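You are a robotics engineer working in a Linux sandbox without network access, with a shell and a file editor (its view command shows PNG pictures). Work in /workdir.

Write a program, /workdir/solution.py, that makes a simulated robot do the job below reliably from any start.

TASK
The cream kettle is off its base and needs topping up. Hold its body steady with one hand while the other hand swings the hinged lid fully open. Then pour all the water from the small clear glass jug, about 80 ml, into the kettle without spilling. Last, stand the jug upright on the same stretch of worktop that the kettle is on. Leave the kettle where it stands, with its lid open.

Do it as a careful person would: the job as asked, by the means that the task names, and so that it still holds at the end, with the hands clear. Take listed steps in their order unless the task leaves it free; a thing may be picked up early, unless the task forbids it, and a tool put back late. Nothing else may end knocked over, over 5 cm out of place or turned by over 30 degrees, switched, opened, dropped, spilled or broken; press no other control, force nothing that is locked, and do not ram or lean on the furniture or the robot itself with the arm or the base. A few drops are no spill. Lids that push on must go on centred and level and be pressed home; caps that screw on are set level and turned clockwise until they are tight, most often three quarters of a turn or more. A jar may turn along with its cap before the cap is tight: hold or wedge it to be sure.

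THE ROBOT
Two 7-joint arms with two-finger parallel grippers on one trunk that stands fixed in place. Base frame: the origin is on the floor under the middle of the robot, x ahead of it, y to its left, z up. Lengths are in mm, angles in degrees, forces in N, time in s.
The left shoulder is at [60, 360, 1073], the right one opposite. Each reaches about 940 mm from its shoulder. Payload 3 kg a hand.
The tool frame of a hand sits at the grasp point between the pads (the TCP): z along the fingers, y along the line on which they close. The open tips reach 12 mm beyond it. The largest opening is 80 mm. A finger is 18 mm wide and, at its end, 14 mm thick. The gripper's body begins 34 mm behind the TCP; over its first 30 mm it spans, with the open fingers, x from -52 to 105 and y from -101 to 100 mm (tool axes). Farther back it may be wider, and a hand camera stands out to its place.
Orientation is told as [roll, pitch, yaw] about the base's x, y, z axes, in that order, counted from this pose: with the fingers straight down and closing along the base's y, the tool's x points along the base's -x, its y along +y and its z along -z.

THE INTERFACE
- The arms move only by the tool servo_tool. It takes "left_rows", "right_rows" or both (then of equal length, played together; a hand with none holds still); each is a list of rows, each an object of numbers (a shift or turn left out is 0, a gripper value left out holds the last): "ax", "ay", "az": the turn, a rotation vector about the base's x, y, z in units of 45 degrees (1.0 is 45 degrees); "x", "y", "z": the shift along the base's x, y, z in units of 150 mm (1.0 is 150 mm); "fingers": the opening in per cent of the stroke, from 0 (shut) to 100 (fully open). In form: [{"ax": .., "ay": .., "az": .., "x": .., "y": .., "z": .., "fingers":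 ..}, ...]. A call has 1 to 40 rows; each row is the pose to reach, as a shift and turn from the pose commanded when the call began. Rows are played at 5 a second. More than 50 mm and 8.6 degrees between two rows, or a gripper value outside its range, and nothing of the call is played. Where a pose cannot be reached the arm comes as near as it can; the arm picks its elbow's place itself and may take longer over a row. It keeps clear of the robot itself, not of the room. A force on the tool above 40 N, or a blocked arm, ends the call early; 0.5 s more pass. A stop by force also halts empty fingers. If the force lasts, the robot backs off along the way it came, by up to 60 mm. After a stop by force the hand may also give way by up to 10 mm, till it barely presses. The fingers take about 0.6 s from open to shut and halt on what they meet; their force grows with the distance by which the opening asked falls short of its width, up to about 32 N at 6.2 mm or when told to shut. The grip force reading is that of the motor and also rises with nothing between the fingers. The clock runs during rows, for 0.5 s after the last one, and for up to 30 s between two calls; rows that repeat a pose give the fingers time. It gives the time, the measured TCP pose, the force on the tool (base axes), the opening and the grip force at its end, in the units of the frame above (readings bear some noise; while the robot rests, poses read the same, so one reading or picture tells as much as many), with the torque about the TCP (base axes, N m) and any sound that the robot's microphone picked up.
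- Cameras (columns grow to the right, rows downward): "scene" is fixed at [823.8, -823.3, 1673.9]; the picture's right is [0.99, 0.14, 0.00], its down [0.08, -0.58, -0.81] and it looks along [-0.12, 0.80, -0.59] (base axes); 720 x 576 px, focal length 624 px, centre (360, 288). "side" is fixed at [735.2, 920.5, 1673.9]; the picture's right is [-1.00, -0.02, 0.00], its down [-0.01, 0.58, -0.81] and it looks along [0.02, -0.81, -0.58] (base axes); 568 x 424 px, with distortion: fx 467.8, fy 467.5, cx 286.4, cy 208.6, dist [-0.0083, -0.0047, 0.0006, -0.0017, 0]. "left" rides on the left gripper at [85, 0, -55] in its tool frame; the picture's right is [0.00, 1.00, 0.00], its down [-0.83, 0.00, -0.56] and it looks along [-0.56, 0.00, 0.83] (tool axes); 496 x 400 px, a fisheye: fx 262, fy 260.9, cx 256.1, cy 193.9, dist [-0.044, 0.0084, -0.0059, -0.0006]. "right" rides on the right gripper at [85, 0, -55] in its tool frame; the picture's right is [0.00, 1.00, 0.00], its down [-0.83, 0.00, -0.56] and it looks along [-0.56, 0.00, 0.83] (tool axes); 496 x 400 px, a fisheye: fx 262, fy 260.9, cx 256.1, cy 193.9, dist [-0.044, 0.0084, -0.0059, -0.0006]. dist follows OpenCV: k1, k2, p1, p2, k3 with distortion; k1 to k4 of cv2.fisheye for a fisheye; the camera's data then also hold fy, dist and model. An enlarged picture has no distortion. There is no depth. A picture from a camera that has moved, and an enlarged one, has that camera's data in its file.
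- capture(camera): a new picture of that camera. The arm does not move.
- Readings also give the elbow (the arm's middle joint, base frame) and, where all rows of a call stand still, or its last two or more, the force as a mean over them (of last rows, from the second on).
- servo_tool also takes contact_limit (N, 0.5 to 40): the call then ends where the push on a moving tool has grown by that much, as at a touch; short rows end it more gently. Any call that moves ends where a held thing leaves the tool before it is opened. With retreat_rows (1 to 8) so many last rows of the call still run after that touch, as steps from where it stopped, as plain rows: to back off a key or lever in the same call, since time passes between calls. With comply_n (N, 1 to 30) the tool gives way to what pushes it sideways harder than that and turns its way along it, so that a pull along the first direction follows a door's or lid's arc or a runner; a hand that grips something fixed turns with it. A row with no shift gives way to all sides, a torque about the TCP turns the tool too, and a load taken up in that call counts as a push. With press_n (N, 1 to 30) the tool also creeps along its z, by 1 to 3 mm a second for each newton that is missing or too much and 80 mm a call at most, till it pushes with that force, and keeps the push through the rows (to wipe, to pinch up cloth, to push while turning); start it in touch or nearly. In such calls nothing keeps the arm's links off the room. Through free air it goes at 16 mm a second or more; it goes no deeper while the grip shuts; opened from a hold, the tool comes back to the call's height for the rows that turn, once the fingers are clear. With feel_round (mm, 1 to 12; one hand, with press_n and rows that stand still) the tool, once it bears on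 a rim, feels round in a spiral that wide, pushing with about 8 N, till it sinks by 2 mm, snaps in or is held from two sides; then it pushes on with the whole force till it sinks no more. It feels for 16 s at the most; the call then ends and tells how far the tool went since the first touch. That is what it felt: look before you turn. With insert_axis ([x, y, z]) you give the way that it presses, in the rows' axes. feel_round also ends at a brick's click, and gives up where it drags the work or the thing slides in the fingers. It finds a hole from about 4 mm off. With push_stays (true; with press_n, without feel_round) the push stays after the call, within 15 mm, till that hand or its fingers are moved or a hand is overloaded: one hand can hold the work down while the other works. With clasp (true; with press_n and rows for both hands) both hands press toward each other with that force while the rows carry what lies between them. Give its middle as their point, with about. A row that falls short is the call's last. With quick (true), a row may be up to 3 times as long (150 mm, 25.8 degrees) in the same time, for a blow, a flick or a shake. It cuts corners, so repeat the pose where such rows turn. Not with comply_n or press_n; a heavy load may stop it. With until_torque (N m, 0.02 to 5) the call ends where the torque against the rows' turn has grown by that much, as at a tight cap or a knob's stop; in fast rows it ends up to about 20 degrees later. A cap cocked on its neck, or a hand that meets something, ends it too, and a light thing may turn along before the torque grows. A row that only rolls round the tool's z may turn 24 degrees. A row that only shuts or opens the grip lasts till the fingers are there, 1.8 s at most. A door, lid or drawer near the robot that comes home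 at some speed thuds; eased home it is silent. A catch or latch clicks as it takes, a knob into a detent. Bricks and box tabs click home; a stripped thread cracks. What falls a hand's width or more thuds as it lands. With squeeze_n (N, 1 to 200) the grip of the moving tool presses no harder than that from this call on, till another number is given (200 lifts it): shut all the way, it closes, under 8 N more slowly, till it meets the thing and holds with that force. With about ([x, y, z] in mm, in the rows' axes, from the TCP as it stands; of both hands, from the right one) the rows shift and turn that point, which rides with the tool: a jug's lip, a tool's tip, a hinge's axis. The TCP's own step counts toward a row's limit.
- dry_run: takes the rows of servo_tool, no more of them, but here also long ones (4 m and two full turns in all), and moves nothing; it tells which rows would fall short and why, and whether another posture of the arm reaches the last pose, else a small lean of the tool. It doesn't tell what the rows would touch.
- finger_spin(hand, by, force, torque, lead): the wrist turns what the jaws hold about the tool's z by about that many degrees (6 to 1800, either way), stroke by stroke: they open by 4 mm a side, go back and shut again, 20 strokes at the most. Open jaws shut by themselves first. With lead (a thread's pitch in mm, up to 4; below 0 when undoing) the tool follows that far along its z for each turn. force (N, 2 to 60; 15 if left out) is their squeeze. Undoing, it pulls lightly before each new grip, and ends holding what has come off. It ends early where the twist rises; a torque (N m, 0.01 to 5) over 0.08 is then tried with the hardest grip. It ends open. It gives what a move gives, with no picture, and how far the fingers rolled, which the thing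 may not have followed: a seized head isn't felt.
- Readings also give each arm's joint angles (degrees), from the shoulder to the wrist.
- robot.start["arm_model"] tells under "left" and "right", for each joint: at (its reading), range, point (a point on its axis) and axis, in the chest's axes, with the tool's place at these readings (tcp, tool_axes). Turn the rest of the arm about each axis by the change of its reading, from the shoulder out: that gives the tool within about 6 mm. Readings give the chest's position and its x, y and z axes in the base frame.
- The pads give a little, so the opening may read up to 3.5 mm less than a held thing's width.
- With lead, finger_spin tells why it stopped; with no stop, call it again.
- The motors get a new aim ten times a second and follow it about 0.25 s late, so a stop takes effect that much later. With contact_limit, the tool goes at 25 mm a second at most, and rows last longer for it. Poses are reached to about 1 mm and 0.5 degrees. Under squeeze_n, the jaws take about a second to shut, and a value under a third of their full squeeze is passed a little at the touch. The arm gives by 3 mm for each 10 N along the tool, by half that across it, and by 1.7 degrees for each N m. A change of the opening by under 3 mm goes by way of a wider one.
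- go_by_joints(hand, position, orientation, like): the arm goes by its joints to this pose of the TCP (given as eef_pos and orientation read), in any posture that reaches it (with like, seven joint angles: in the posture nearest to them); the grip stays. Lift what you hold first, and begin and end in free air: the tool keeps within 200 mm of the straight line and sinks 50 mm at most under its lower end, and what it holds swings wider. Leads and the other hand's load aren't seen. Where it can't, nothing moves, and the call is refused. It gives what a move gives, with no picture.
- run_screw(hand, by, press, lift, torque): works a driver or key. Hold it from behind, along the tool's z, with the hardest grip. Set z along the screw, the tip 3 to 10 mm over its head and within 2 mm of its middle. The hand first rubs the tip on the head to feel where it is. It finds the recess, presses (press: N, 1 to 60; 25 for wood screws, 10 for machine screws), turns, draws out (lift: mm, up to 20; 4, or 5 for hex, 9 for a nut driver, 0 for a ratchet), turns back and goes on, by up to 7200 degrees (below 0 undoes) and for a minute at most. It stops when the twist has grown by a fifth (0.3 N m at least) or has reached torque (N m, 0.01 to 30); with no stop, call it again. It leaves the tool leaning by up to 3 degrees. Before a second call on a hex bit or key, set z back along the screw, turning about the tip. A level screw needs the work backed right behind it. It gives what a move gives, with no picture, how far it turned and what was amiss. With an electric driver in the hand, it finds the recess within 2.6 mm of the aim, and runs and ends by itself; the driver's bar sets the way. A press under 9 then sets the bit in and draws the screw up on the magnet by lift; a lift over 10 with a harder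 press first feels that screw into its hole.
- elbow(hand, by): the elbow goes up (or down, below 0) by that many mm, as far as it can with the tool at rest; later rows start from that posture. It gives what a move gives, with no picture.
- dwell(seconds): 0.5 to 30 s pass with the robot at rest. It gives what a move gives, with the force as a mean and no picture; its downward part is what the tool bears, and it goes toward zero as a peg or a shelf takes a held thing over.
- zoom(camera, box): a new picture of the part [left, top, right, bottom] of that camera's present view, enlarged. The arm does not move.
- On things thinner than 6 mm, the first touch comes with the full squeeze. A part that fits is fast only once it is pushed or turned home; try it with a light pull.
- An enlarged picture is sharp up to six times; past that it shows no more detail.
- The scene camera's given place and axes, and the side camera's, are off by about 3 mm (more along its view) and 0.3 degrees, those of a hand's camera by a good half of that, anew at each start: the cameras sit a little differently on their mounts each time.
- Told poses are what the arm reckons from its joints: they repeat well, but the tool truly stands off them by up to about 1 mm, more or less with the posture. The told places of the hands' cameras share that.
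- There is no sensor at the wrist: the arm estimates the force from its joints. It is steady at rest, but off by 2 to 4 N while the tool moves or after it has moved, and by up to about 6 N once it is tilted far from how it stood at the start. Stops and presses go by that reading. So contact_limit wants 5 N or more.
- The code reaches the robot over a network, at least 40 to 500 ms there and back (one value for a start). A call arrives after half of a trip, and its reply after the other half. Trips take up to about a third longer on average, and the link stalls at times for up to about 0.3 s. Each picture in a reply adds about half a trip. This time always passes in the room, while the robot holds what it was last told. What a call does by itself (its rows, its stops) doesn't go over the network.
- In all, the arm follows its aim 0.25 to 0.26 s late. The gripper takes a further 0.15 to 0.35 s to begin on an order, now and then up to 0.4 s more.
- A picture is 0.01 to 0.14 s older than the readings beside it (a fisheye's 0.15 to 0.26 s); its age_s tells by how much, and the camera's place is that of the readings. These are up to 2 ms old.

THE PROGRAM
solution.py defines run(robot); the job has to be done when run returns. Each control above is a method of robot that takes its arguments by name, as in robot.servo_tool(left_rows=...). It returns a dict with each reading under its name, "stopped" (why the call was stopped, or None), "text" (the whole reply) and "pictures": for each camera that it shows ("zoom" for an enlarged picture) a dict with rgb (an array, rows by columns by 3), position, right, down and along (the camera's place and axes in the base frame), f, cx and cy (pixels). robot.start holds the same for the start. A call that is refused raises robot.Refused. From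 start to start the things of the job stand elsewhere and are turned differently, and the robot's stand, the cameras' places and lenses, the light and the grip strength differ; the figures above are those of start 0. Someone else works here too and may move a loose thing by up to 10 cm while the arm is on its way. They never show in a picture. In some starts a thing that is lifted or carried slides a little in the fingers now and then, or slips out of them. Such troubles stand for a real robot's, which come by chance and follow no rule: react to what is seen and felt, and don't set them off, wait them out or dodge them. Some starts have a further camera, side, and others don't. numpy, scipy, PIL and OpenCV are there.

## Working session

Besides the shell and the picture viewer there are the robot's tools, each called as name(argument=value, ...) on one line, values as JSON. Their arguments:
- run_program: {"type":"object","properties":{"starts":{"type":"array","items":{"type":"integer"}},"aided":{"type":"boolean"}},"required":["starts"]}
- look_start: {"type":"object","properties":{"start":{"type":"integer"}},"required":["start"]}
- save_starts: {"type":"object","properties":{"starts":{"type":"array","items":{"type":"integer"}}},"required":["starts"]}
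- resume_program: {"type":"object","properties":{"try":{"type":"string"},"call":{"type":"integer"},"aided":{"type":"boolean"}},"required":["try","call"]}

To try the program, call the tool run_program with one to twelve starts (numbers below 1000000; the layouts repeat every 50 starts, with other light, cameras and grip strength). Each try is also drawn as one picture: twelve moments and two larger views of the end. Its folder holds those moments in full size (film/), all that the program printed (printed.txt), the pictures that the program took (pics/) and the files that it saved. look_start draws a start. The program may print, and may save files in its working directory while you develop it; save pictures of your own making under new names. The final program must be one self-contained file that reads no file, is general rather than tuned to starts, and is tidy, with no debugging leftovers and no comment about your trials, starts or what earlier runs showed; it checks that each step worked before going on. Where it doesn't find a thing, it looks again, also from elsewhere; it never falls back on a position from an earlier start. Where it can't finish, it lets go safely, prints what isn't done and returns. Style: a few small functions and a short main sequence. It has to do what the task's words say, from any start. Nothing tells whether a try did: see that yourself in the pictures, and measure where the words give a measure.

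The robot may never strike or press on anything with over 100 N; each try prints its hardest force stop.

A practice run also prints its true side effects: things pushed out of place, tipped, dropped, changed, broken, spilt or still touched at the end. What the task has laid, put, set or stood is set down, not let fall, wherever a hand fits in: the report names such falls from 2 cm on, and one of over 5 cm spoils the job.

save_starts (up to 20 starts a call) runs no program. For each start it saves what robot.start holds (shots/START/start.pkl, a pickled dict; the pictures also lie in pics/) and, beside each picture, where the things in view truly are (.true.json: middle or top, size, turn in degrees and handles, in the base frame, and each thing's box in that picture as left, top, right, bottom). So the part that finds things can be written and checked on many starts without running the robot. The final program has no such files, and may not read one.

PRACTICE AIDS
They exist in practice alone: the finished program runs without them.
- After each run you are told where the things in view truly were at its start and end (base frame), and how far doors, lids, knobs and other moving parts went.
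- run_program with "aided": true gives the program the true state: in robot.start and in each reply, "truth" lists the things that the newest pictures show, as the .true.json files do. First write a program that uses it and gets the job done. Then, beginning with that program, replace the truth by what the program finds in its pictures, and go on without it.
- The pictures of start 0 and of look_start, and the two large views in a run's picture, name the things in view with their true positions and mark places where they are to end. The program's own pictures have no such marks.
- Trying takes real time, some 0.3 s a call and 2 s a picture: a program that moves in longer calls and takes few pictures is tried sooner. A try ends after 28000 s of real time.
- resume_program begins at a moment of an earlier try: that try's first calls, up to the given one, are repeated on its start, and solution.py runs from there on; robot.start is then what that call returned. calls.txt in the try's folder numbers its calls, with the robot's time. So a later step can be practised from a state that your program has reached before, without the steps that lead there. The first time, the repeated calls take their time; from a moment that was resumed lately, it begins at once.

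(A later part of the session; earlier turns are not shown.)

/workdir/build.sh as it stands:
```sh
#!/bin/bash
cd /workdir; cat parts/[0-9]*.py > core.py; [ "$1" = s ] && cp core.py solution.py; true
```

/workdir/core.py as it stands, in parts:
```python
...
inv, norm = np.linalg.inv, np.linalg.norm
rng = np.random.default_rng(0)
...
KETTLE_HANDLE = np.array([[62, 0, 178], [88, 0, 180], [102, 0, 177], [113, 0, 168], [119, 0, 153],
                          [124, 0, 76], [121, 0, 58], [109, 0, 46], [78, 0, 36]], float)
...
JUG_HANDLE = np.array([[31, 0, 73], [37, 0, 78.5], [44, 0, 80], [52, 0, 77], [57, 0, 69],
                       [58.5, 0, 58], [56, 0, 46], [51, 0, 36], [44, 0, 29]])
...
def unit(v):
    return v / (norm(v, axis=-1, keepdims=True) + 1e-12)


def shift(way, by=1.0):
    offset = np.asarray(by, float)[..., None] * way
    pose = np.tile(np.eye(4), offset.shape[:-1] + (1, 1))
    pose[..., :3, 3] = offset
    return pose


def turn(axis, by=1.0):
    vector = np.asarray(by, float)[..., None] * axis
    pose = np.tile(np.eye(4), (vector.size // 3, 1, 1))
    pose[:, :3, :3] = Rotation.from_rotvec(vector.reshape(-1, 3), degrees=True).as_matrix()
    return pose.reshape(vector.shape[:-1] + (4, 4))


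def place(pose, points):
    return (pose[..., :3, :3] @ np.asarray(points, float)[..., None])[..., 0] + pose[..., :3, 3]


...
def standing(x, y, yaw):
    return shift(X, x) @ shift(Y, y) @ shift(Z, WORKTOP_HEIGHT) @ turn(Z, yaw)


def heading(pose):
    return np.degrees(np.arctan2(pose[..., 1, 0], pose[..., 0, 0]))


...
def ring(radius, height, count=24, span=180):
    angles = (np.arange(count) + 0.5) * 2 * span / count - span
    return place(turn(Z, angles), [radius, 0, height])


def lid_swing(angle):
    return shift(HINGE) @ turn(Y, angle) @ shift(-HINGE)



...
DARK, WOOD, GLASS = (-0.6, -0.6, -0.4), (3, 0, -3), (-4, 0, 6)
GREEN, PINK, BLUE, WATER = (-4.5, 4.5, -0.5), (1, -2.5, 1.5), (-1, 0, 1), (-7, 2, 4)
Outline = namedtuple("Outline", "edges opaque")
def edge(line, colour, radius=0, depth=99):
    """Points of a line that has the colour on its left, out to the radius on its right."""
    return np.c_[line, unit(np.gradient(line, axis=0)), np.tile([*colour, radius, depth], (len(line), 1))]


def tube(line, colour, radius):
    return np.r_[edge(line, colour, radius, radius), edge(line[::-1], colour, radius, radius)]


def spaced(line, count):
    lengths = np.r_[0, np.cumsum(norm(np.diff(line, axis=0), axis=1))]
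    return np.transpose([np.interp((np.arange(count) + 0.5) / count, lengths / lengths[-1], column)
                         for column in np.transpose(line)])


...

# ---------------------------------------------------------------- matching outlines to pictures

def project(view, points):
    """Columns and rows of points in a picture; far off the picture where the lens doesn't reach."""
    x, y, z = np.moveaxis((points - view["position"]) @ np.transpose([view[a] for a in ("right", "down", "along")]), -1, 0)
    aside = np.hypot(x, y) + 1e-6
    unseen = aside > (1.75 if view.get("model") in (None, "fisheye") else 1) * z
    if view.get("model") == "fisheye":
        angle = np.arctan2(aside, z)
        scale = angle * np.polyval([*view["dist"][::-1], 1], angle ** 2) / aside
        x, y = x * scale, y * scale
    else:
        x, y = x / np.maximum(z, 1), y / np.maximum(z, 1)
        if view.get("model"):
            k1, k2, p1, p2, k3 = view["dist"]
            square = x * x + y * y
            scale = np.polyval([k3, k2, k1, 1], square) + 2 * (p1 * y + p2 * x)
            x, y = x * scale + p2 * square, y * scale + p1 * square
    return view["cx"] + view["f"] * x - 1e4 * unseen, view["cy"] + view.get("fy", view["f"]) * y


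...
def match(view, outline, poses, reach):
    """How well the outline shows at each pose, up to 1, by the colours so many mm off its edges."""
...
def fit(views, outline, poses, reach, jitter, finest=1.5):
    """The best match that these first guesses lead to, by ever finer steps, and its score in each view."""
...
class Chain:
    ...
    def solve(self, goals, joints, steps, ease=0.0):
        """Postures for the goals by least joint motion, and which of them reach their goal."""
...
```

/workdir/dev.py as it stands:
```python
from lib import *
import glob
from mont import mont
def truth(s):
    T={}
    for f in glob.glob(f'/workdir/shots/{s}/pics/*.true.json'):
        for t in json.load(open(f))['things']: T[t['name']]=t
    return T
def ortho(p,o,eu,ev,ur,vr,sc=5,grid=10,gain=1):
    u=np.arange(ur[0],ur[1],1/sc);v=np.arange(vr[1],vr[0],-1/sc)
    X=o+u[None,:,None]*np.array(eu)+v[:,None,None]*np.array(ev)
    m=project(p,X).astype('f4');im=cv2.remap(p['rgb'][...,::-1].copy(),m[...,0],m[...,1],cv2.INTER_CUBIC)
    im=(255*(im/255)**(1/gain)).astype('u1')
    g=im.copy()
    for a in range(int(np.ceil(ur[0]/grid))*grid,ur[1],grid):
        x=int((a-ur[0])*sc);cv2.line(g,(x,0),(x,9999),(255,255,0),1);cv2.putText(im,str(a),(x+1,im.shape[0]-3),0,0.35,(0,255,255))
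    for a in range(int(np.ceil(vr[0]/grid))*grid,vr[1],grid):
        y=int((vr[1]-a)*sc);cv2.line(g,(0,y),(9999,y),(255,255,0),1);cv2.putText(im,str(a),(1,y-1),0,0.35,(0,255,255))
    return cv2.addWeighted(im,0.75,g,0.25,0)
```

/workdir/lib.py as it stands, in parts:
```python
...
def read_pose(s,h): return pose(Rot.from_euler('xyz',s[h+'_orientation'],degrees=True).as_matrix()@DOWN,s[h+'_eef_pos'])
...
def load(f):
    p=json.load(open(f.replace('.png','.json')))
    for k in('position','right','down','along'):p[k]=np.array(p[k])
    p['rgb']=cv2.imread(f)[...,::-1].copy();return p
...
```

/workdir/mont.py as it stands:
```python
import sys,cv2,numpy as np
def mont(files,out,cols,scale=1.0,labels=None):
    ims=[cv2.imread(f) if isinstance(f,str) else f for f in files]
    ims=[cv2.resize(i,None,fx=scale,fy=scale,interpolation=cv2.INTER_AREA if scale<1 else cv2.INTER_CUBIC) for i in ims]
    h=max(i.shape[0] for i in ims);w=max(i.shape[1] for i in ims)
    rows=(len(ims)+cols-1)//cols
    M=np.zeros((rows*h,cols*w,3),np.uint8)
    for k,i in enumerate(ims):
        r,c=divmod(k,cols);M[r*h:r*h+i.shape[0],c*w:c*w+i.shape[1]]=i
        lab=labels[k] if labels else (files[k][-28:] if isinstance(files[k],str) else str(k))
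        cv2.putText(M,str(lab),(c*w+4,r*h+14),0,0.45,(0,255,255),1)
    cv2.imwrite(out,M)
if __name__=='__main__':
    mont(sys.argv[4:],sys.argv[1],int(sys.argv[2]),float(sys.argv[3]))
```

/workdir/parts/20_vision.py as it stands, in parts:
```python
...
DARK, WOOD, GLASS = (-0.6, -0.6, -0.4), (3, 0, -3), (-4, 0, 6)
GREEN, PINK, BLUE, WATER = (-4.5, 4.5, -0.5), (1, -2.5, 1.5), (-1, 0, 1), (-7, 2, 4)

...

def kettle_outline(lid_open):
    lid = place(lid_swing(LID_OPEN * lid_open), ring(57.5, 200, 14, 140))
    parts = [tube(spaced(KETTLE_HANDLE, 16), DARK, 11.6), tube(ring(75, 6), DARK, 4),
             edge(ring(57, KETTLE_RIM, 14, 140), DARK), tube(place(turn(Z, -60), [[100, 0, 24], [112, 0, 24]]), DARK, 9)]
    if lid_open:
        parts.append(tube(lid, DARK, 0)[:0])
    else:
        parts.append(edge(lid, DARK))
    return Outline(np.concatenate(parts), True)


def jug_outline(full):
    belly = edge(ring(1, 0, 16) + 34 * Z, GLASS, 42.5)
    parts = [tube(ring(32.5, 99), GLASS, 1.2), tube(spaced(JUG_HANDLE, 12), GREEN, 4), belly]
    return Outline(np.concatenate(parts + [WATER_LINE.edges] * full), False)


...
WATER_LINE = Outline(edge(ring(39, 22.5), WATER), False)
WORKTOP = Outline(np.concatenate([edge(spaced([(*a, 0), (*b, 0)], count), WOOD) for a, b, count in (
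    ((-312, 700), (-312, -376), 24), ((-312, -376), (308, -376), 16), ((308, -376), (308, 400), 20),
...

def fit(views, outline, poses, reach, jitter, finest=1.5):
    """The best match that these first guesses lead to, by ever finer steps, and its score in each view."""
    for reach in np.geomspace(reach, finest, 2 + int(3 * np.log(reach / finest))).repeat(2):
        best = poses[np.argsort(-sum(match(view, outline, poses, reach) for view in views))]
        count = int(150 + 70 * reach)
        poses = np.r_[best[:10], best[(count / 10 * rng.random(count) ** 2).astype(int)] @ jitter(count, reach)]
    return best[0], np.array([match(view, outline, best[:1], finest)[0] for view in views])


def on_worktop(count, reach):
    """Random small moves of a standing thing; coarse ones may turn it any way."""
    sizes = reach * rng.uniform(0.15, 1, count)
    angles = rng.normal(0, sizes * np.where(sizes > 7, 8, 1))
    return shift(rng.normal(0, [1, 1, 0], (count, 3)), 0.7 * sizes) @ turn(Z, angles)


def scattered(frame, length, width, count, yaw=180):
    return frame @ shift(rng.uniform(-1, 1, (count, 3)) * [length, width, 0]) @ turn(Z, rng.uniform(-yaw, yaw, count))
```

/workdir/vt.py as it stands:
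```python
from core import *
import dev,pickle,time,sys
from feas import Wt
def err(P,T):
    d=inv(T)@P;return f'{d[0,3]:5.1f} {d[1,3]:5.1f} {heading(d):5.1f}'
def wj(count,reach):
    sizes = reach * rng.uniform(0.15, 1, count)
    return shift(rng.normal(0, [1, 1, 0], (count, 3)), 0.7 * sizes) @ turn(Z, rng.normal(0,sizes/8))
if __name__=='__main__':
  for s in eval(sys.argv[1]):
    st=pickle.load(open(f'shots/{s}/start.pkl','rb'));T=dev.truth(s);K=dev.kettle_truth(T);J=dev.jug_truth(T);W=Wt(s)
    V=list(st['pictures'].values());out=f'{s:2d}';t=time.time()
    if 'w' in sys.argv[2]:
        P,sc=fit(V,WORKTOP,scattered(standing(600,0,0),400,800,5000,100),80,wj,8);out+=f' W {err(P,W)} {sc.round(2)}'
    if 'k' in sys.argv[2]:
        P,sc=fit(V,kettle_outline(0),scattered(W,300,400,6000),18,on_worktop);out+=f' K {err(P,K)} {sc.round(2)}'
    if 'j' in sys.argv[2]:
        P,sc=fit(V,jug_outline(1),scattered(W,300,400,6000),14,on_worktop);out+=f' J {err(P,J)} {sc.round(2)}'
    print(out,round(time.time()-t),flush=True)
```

View /workdir/v/a.png

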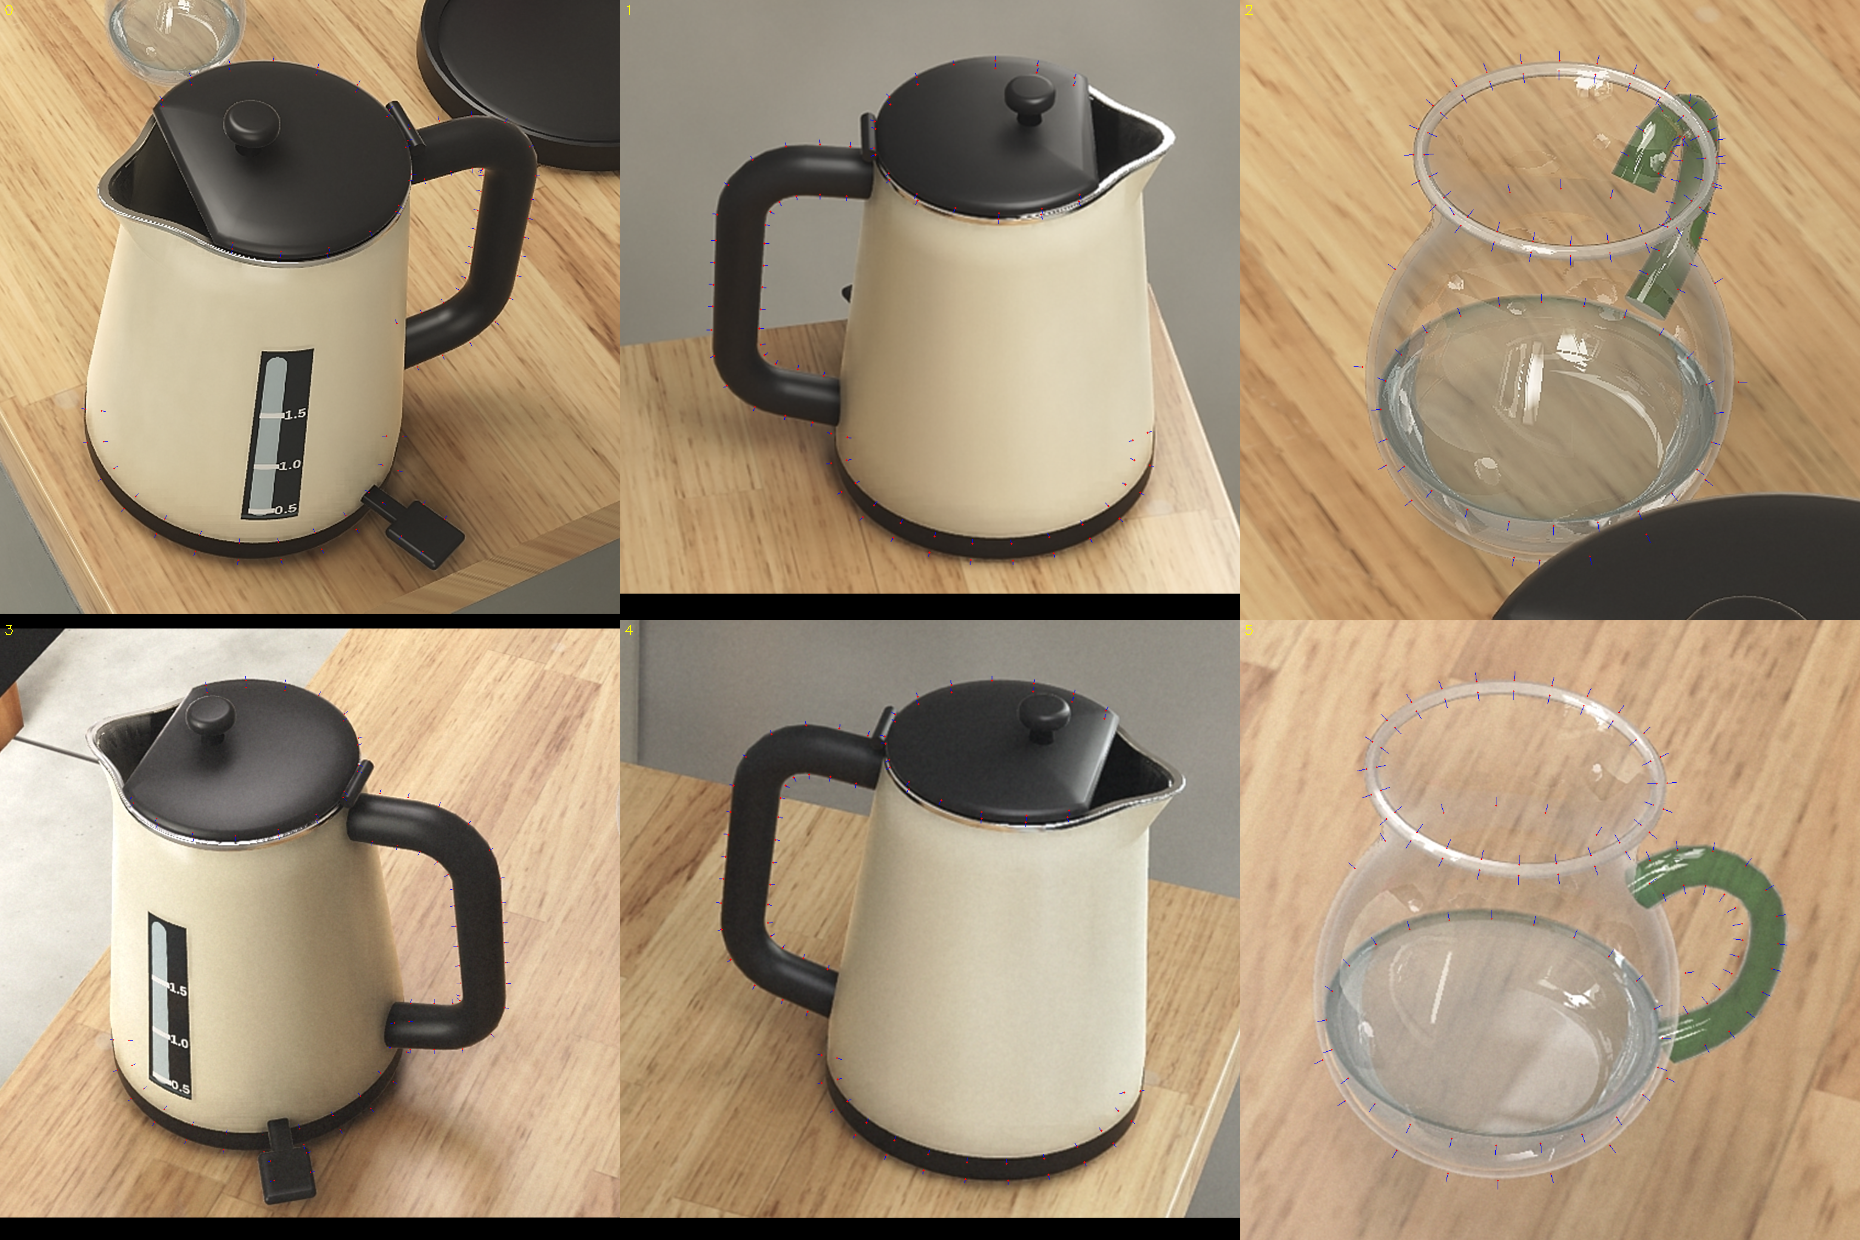

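```bash
cd /workdir && cat > cal.py <<'EOF'
from core import *
import dev,pickle,sys
GREEN=(-5,8.5,-3.5)
def KO(p):
    H=KETTLE_HANDLE+[p['hx'],0,p['hz']]
    return Outline(np.concatenate([tube(spaced(H,16),DARK,p['hr']),edge(ring(p['r0'],p['z0']),DARK,0,4),edge(ring(p['r1'],p['z1'])[::-1],DARK,0,4),edge(ring(p['lr'],p['lz'],24,135)+p['lx']*X,DARK,p['lt']),
      tube(place(turn(Z,p['sa']),[[p['sr']-6,0,p['sz']],[p['sr']+6,0,p['sz']]]),DARK,p['sw'])]),True)
def JO(p):
    return Outline(np.concatenate([tube(ring(p['rr'],p['rz']),GLASS,p['rt']),tube(spaced(JUG_HANDLE+[p['hx'],0,p['hz']],12),GREEN,p['hr']),edge(ring(.1,p['bz'],16),GLASS,p['br']),edge(ring(p['wr'],p['wz']),WATER)]),False)
if sys.argv[1]=='k': O,p,tr=KO,dict(hx=0,hz=0,hr=11.6,r0=77,z0=0,r1=78,z1=12,lr=57,lz=200,lx=0,lt=1,sa=-60,sr=112,sz=24,sw=10),dev.kettle_truth
else: O,p,tr=JO,dict(rr=32.5,rz=99,rt=1.2,hx=0,hz=0,hr=4,bz=34,br=42,wr=39,wz=22.5),dev.jug_truth
D=[]
for s in range(30):
    st=pickle.load(open(f'shots/{s}/start.pkl','rb'));P=tr(dev.truth(s))
    for n,v in st['pictures'].items():
        r=unit(place(inv(P),v['position'])-(100 if O is KO else 50)*Z);D.append([n,v,P,P,r])
for it in range(3):
    for d in D:
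        jit=lambda c,re:shift(rng.normal(0,1,(c,3))@(np.eye(3)-np.outer(d[4],d[4])),.7*re*rng.uniform(.15,1,c))
        d[3],sc=fit([d[1]],O(p),d[3]@jit(100,8 if it==0 else 1),4 if it==0 else 1.6,jit);d[5:]=[sc[0]]
    G=[d for d in D if d[5]>.2]
    for k in p:
        ds=np.array([-1.5,0,1.5]);sc=[np.mean([match(d[1],O({**p,k:p[k]+e}),d[3][None],1.5)[0] for d in G]) for e in ds]
        a,b,c=np.polyfit(ds,sc,2);p[k]=round(float(p[k]+(np.clip(-b/2/a,-2,2) if a<0 else 2*np.sign(b))),1)
    print(p,len(G),np.mean([d[5] for d in G]),flush=True)
for n in('scene','side','left','right'):
    e=np.array([(inv(d[2])@d[3])[:3,3] for d in G if d[0]==n]);print(n,len(e),e.mean(0).round(1),'rms',np.sqrt((e**2).sum(1).mean()).round(1),'max',norm(e,axis=1).max().round(1),np.percentile([d[5] for d in D if d[0]==n],[0,10,50,90]).round(2))
EOF
export OMP_NUM_THREADS=1; (python3 cal.py k > /tmp/a.txt & python3 cal.py j > /tmp/b.txt; wait); cat /tmp/a.txt /tmp/b.txt
```

```text
{'hx': 1.3, 'hz': 0.9, 'hr': 10.7, 'r0': 77.2, 'z0': 0.5, 'r1': 76.7, 'z1': 12.9, 'lr': 57.7, 'lz': 198.7, 'lx': -0.9, 'lt': 1.2, 'sa': -60.2, 'sr': 113.5, 'sz': 22.1, 'sw': 11.3} 99 0.281437776229427
{'hx': 1.8, 'hz': 1.1, 'hr': 10.7, 'r0': 77.3, 'z0': 1.1, 'r1': 76.7, 'z1': 13.3, 'lr': 57.7, 'lz': 198.5, 'lx': -0.7, 'lt': 1.2, 'sa': -60.3, 'sr': 113.4, 'sz': 22.3, 'sw': 11.4} 103 0.344743014247099
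{'hx': 2.2, 'hz': 1.2, 'hr': 10.7, 'r0': 77.5, 'z0': 1.6, 'r1': 76.9, 'z1': 13.7, 'lr': 57.7, 'lz': 198.5, 'lx': -0.5, 'lt': 1.2, 'sa': -60.3, 'sr': 113.7, 'sz': 22.7, 'sw': 11.4} 103 0.3488351166649531
scene 30 [-3.8  0.   1.2] rms 6.9 max 15.0 [0.25 0.3  0.4  0.48]
side 25 [-2.2  0.4  0.4] rms 5.2 max 9.1 [0.16 0.18 0.34 0.46]
left 23 [-2.4  0.2 -0.2] rms 4.0 max 7.5 [0.13 0.18 0.31 0.4 ]
right 25 [-1.8 -0.5 -1.2] rms 4.0 max 6.4 [0.12 0.17 0.3  0.35]
{'rr': 32.1, 'rz': 98.8, 'rt': 2.4, 'hx': 1.6, 'hz': 0.5, 'hr': 3.7, 'bz': 36.0, 'br': 44.0, 'wr': 40.8, 'wz': 23.1} 85 0.3464097126385644
{'rr': 32.0, 'rz': 98.8, 'rt': 2.5, 'hx': 1.8, 'hz': 0.4, 'hr': 3.7, 'bz': 36.0, 'br': 44.0, 'wr': 41.2, 'wz': 22.5} 109 0.39734249184832304
{'rr': 32.0, 'rz': 98.8, 'rt': 2.5, 'hx': 1.9, 'hz': 0.3, 'hr': 3.7, 'bz': 35.9, 'br': 44.0, 'wr': 41.3, 'wz': 22.4} 109 0.3975511082709796
scene 30 [-0.3  0.4  1.4] rms 6.1 max 14.3 [0.31 0.37 0.47 0.61]
side 25 [-0.2  0.3  0.3] rms 4.2 max 9.6 [0.05 0.17 0.35 0.5 ]
left 30 [-0.9 -0.4 -0.4] rms 2.8 max 6.3 [0.25 0.26 0.4  0.54]
right 24 [-0.4 -0.5 -1.3] rms 3.4 max 6.4 [0.1  0.17 0.27 0.38]
```

```bash
cd /workdir && python3 - <<'EOF'
import re
s=open('parts/20_vision.py').read()
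a=s.index('def kettle_outline');b=s.index('WORKTOP = Outline')
s=s[:a]+'''def ball(colour, radius, height, count=16):
    return edge(ring(0.1, height, count), colour, radius)


def lid_edges(angle):
    return edge(place(lid_swing(angle), ring(57.7, 198.5, 24, 135) - 2.5 * X), DARK, 1.2)


def outline(*parts, opaque=False):
    return Outline(np.concatenate(parts), opaque)


KETTLE = outline(tube(spaced(KETTLE_HANDLE, 16), DARK, 11), lid_edges(0),
                 edge(ring(77.5, 0.5) - 2.3 * X, DARK, depth=4), edge(ring(77, 13)[::-1] - 2.3 * X, DARK, depth=4),
                 tube(place(turn(Z, -61), [[106, 0, 22], [118, 0, 22]]), DARK, 11), opaque=True)
JUG = outline(tube(ring(32.2, 99), GLASS, 1.8), tube(spaced(JUG_HANDLE + X, 16), GREEN, 3.8), ball(GLASS, 43, 35))
'''+s[b:]
s=s.replace('GREEN, PINK, BLUE, WATER = (-4.5, 4.5, -0.5)','GREEN, PINK, BLUE, WATER = (-5, 8.5, -3.5)')
a=s.index('def fit(');b=s.index('def on_worktop')
s=s[:a]+'''def fit(views, outline, poses, coarsest, finest, jitter):
    """The best match that these first guesses lead to, by ever finer steps."""
    for reach in np.geomspace(coarsest, finest, 3 + int(5 * np.log(coarsest / finest))):
        poses = poses[np.argsort(-sum(match(view, outline, poses, reach) for view in views))]
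        cells = np.c_[poses[:, :2, 3], heading(poses) / 3] // (reach ** 2 / 8)
        best, count = poses[np.sort(np.unique(cells, axis=0, return_index=True)[1])], int(100 + 14 * min(reach, 15) ** 2)
        parents = (min(len(best), count / 12) * rng.random(count) ** 1.5).astype(int)
        poses = np.r_[best[:10], best[parents] @ jitter(count, reach)]
    return best[0]


def refine(views, outline, pose, middle):
    """Fit each view by itself, as each camera is off in its own way, and take the weighted mean."""
    fits = np.array([fit([view], outline, pose @ on_worktop(400, 7), 5, 1.2, on_worktop) for view in views])
    scores = np.array([match(view, outline, found[None], 1.5)[0] for view, found in zip(views, fits)])
    sights = np.array([view["position"] for view in views]) - place(pose, middle)
    trust = (1e-4 + (scores / 0.15 - 1).clip(0, 1)) / (1 + (norm(sights, axis=1) / 500) ** 2)
    weights = trust[:, None, None] * (np.eye(2) - 0.8 * unit(sights)[:, :2, None] * unit(sights)[:, None, :2])
    x, y = np.linalg.solve(weights.sum(0), (weights @ fits[:, :2, 3:]).sum(0))[:, 0]
    yaw = heading(pose) + np.average(heading(inv(pose) @ fits), weights=trust)
    return standing(x, y, yaw), scores


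'''+s[b:]
open('parts/20_vision.py','w').write(s)
s=open('vt.py').read()
s=s.replace("P,sc=fit(V,kettle_outline(0),scattered(W,300,400,6000),18,on_worktop)","P,sc=refine(V,KETTLE,fit(V,KETTLE,scattered(W,300,400,4000),18,5,on_worktop),120*Z)")
s=s.replace("P,sc=fit(V,jug_outline(1),scattered(W,300,400,6000),14,on_worktop)","P,sc=refine(V,JUG,fit(V,JUG,scattered(W,300,400,8000),12,4,on_worktop),60*Z)")
open('vt.py','w').write(s)
EOF
./build.sh; export OMP_NUM_THREADS=1; (python3 vt.py "range(15)" kj > /tmp/a.txt & python3 vt.py "range(15,30)" kj > /tmp/b.txt; wait); cat /tmp/a.txt /tmp/b.txt
```

```text
 0 K  -2.8  -2.5   0.6 [0.43 0.33 0.32 0.21] J   0.1   0.1   1.0 [0.46 0.2  0.42 0.53] 7
 1 K   0.7  -1.9  -0.1 [0.44 0.34 0.2  0.28] J  -2.6  -0.3  -0.5 [0.49 0.28 0.58 0.43] 7
 2 K  -4.6   0.1  -0.1 [0.45 0.17 0.33 0.34] J  -3.7  -2.5   1.0 [0.64 0.09 0.35 0.51] 8
 3 K  -0.2   2.4  -0.1 [0.36 0.28 0.38 0.26] J  -0.8  -3.0   0.7 [0.45 0.24 0.5  0.21] 8
 4 K  -1.6   0.6   0.4 [0.24 0.25 0.42 0.47] J  -1.6   1.0   0.6 [0.53 0.2  0.56 0.2 ] 7
 5 K   0.4  -0.6  -0.4 [0.35 0.39 0.21 0.17] J   0.3   1.0  -0.6 [0.63 0.44 0.26 0.28] 7
 6 K  -2.5   0.2  -0.2 [0.39 0.24 0.34 0.35] J   0.1  -1.3   0.3 [0.65 0.33 0.37 0.38] 7
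 7 K  -1.1   1.7  -0.6 [0.4  0.31 0.32 0.28] J   1.4   1.0  -0.1 [0.4  0.15 0.39 0.33] 8
 8 K  -1.9  -4.4   0.0 [0.38 0.3  0.13 0.44] J  -0.5   4.1  -0.1 [0.59 0.19 0.27 0.25] 8
 9 K  -3.9  -1.6  -0.7 [0.29 0.24 0.41 0.41] J   3.6  -1.8   0.8 [0.35 0.36 0.39 0.15] 9
10 K  -5.1   4.5   0.3 [0.45 0.19 0.15 0.33] J  -1.0   4.3  -0.6 [0.48 0.21 0.19 0.31] 8
11 K  -1.4  -1.3   0.4 [0.38 0.38 0.23 0.23] J   0.4   0.4  -0.4 [0.69 0.39 0.45 0.27] 6
12 K  -1.2  -0.7   0.2 [0.32 0.31 0.35 0.39] J   0.4  -0.4   0.6 [0.62 0.24 0.33 0.41] 6
13 K  -0.0   2.6  -0.5 [0.48 0.34 0.4  0.47] J   1.4  -0.9   0.5 [0.7  0.4  0.37 0.46] 6
14 K  -0.2  -3.7   0.5 [0.41 0.39 0.22 0.16] J  -1.4  -0.5  -1.0 [0.33 0.23 0.36 0.39] 6
15 K  -3.5  -2.3  -0.1 [0.31 0.14 0.22 0.46] J  -1.3  -3.2  -0.6 [0.51 0.22 0.19 0.46] 8
16 K   0.9  -1.3   0.6 [0.49 0.3  0.25 0.18] J  -0.4   3.0  -1.0 [0.46 0.18 0.16 0.48] 7
17 K   2.1   1.1   0.0 [0.49 0.34 0.34 0.41] J  -4.0   0.8   0.3 [0.53 0.31 0.55 0.07] 9
18 K   0.2  -0.3  -0.2 [0.33 0.4  0.39 0.52] J  -0.7   0.6  -1.0 [0.38 0.26 0.43 0.18] 7
19 K  -1.7  -2.1  -0.2 [0.44 0.26 0.33 0.37] J  -2.8   1.4   0.9 [0.56 0.11 0.58 0.5 ] 7
20 K   1.2   1.7   0.4 [0.31 0.29 0.27 0.43] J  -0.0  -3.4  -1.5 [0.73 0.17 0.24 0.32] 7
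21 K  -1.6   0.9   0.5 [0.31 0.2  0.29 0.34] J  -4.5  -2.2   0.3 [0.4  0.06 0.38 0.32] 8
22 K  -1.2   0.4  -0.3 [0.51 0.31 0.3  0.29] J  -1.7   0.5   1.2 [0.5  0.3  0.22 0.43] 8
23 K  -1.8  -3.0  -0.0 [0.45 0.3  0.15 0.41] J  -3.6   0.7  -1.0 [0.53 0.22 0.25 0.54] 8
24 K  -3.7  -0.6  -0.1 [0.43 0.16 0.39 0.33] J   0.7   3.2   0.0 [0.58 0.13 0.36 0.53] 8
25 K  -3.0   0.3   0.0 [0.38 0.28 0.19 0.15] J  -0.8  -0.8  -0.1 [0.44 0.35 0.5  0.18] 7
26 K   2.2   0.6   0.5 [0.35 0.31 0.33 0.48] J   0.8  -5.2   1.0 [0.48 0.34 0.28 0.27] 6
27 K  -0.0  -1.5  -0.1 [0.44 0.32 0.22 0.16] J  -0.7  -2.9   0.6 [0.52 0.2  0.22 0.33] 6
28 K  -3.1   2.4  -0.1 [0.34 0.3  0.3  0.21] J  -2.2  -2.2  -0.7 [0.57 0.33 0.25 0.21] 7
29 K  -2.2  -1.9   0.7 [0.53 0.23 0.18 0.4 ] J  -1.0  -1.8   0.5 [0.51 0.33 0.26 0.49] 6
```

```bash
cd /workdir && cat > fing.py <<'EOF'
from core import *
import dev,pickle
D=[]
for s in range(30):
    st=pickle.load(open(f'shots/{s}/start.pkl','rb'))
    for h in('left','right'): D.append((s,h,st['pictures'][h],dev.read_pose(st,h),st[h+'_finger_gap']))
if __name__=='__main__':
    A=np.array([[*place(inv(T),v['position']),*(np.array(v['along'])@T[:3,:3]),v['f'],v['cx'],v['cy'],g,*v['rgb'].shape[:2]] for s,h,v,T,g in D]);np.set_printoptions(suppress=True,precision=2);print(A.min(0),A.max(0),{v.get('model') for _,_,v,_,_ in D})
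    ims=[]
    for sg in(1,-1):
        M=np.mean([dev.ortho(v,place(T,[9,0,0]),T[:3,1]*sg,T[:3,2],(30,70),(-20,30),14,5,1.6).astype(float) for s,h,v,T,g in D],0);ims.append(M.astype('u1'))
        s,h,v,T,g=D[6];ims.append(dev.ortho(v,place(T,[9,0,0]),T[:3,1]*sg,T[:3,2],(30,70),(-20,30),14,5,1.6))
    dev.mont(ims,'v/a.png',4,0.8)
EOF
python3 fing.py
```

```text
[ 84.2   -1.1  -55.7   -0.56  -0.     0.83 262.   256.1  193.9   79.9
 400.   496.  ] [ 86.5    0.8  -54.2   -0.56   0.     0.83 262.   256.1  193.9   80.1
 400.   496.  ] {'fisheye'}
```

View /workdir/v/a.png

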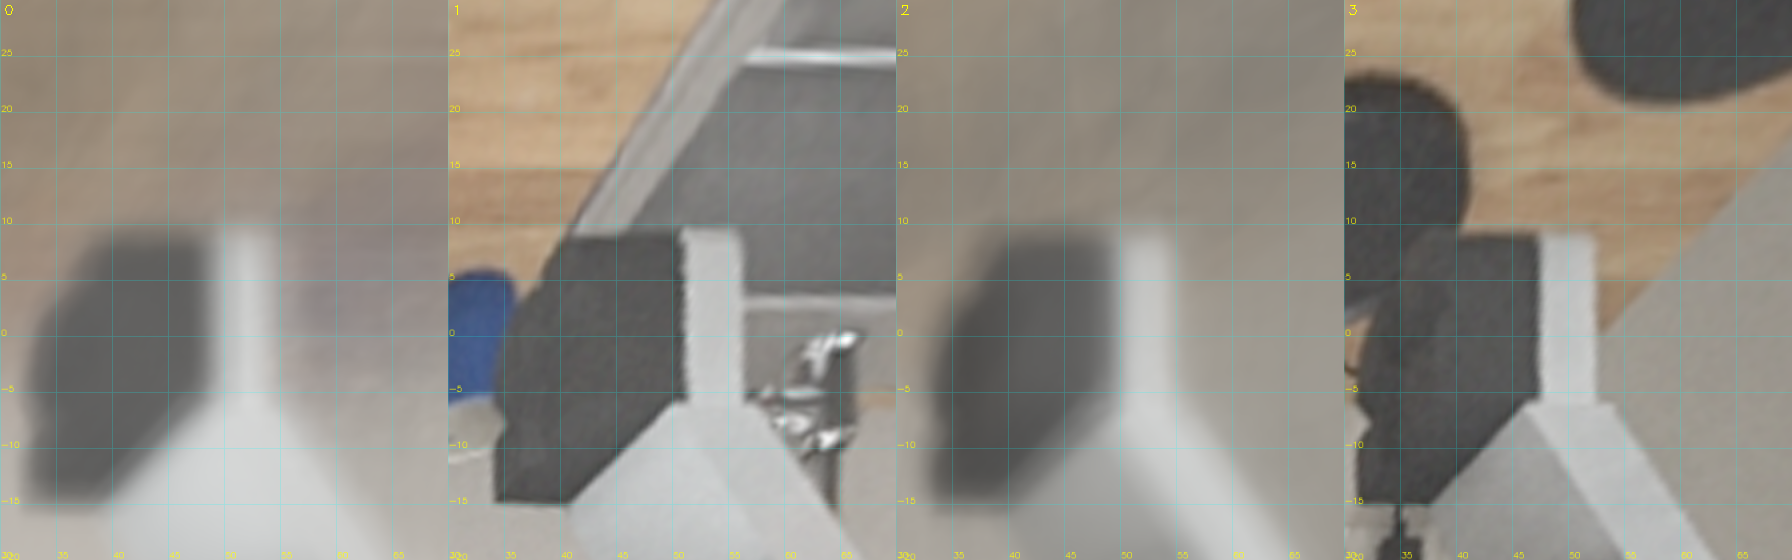

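```bash
cd /workdir && python3 - <<'EOF'
s=open('parts/20_vision.py').read()
s=s.replace('WORKTOP = Outline(','''PAD = spaced([(9, 32.5, -15.5), (9, 39, -15.5), (9, 48.8, -6), (9, 48.8, 9), (9, 39, 9)], 24)
PADS = outline(edge(PAD, DARK), edge(PAD[::-1] * [1, -1, 1], DARK))
WORKTOP = Outline(''')
s=s.replace('def scattered','''def in_space(count, reach):
    return shift(rng.normal(size=(count, 3)), reach * rng.uniform(0.15, 1, count))


def scattered''')
open('parts/20_vision.py','w').write(s)
EOF
./build.sh; cat > fing2.py <<'EOF'
from fing import *
E=[];C={}
for s,h,v,T,g in D:
    P=fit([v],PADS,T@in_space(500,4),3,0.4,in_space);d=(inv(T)@P)[:3,3];A=np.array([v[a] for a in('right','down','along')])
    E.append([*(A@T[:3,:3]@d),match(v,PADS,P[None],1)[0]]);C[s,h]=T[:3,:3]@d
E=np.array(E);np.set_printoptions(suppress=True,precision=2);print(E.mean(0),E.std(0),E.min(0),E.max(0));pickle.dump(C,open('/tmp/mount.pkl','wb'))
EOF
python3 fing2.py; sed -i "s|^        r=unit(place|        v['position']=v['position']-pickle.load(open('/tmp/mount.pkl','rb')).get((s,n),np.zeros(3));r=unit(place|" cal.py; export OMP_NUM_THREADS=1; sed -i 's/d\[3\],sc=fit(\[d\[1\]\],O(p),d\[3\]@jit(100,8 if it==0 else 1),4 if it==0 else 1.6,jit);d\[5:\]=\[sc\[0\]\]/d[3]=fit([d[1]],O(p),d[3]@jit(100,8 if it==0 else 1),4 if it==0 else 1.6,1.2,jit);d[5:]=match(d[1],O(p),d[3][None],1.5)/' cal.py;  (python3 cal.py k > /tmp/a.txt & python3 cal.py j > /tmp/b.txt; wait); cat /tmp/a.txt /tmp/b.txt
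```

```text
[-0.17 -0.63  0.1   0.74] [1.12 1.09 1.84 0.05] [-2.73 -4.29 -3.71  0.61] [2.36 1.35 5.34 0.8 ]
{'hx': 1.2, 'hz': 0.9, 'hr': 10.7, 'r0': 77.2, 'z0': 0.5, 'r1': 76.7, 'z1': 12.9, 'lr': 57.7, 'lz': 198.8, 'lx': -1.0, 'lt': 1.2, 'sa': -60.3, 'sr': 113.7, 'sz': 22.0, 'sw': 11.5} 99 0.28187602514958254
{'hx': 1.7, 'hz': 1.1, 'hr': 10.7, 'r0': 77.3, 'z0': 1.1, 'r1': 76.8, 'z1': 13.4, 'lr': 57.7, 'lz': 198.5, 'lx': -0.9, 'lt': 1.2, 'sa': -60.4, 'sr': 113.6, 'sz': 22.4, 'sw': 11.5} 104 0.342701838355788
{'hx': 2.0, 'hz': 1.1, 'hr': 10.7, 'r0': 77.6, 'z0': 1.6, 'r1': 77.0, 'z1': 13.8, 'lr': 57.7, 'lz': 198.5, 'lx': -0.7, 'lt': 1.2, 'sa': -60.4, 'sr': 113.9, 'sz': 22.5, 'sw': 11.4} 104 0.34754187600716624
scene 30 [-3.6  0.   1.2] rms 6.7 max 15.0 [0.25 0.3  0.4  0.47]
side 25 [-2.1  0.4  0.4] rms 5.2 max 9.2 [0.16 0.18 0.34 0.46]
left 23 [-2.2  0.2  0. ] rms 3.1 max 6.5 [0.13 0.18 0.3  0.4 ]
right 26 [-2.  -0.4 -0.6] rms 3.0 max 5.8 [0.12 0.18 0.3  0.38]
{'rr': 32.1, 'rz': 98.8, 'rt': 2.4, 'hx': 1.7, 'hz': 0.5, 'hr': 3.7, 'bz': 36.0, 'br': 44.0, 'wr': 40.9, 'wz': 23.0} 85 0.34568087072516673
{'rr': 32.0, 'rz': 98.8, 'rt': 2.5, 'hx': 1.9, 'hz': 0.4, 'hr': 3.7, 'bz': 36.0, 'br': 44.0, 'wr': 41.2, 'wz': 22.5} 109 0.39653030954763546
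{'rr': 32.0, 'rz': 98.8, 'rt': 2.5, 'hx': 1.9, 'hz': 0.4, 'hr': 3.7, 'bz': 35.9, 'br': 44.0, 'wr': 41.3, 'wz': 22.4} 109 0.3965839028158693
scene 30 [-0.3  0.4  1.4] rms 6.1 max 14.2 [0.31 0.37 0.46 0.61]
side 25 [-0.2  0.3  0.3] rms 4.2 max 9.6 [0.05 0.17 0.35 0.5 ]
left 30 [-0.5 -0.3 -0.2] rms 1.9 max 4.3 [0.24 0.27 0.4  0.54]
right 24 [-0.3 -0.3 -0.8] rms 2.2 max 3.8 [0.1  0.17 0.27 0.38]
```

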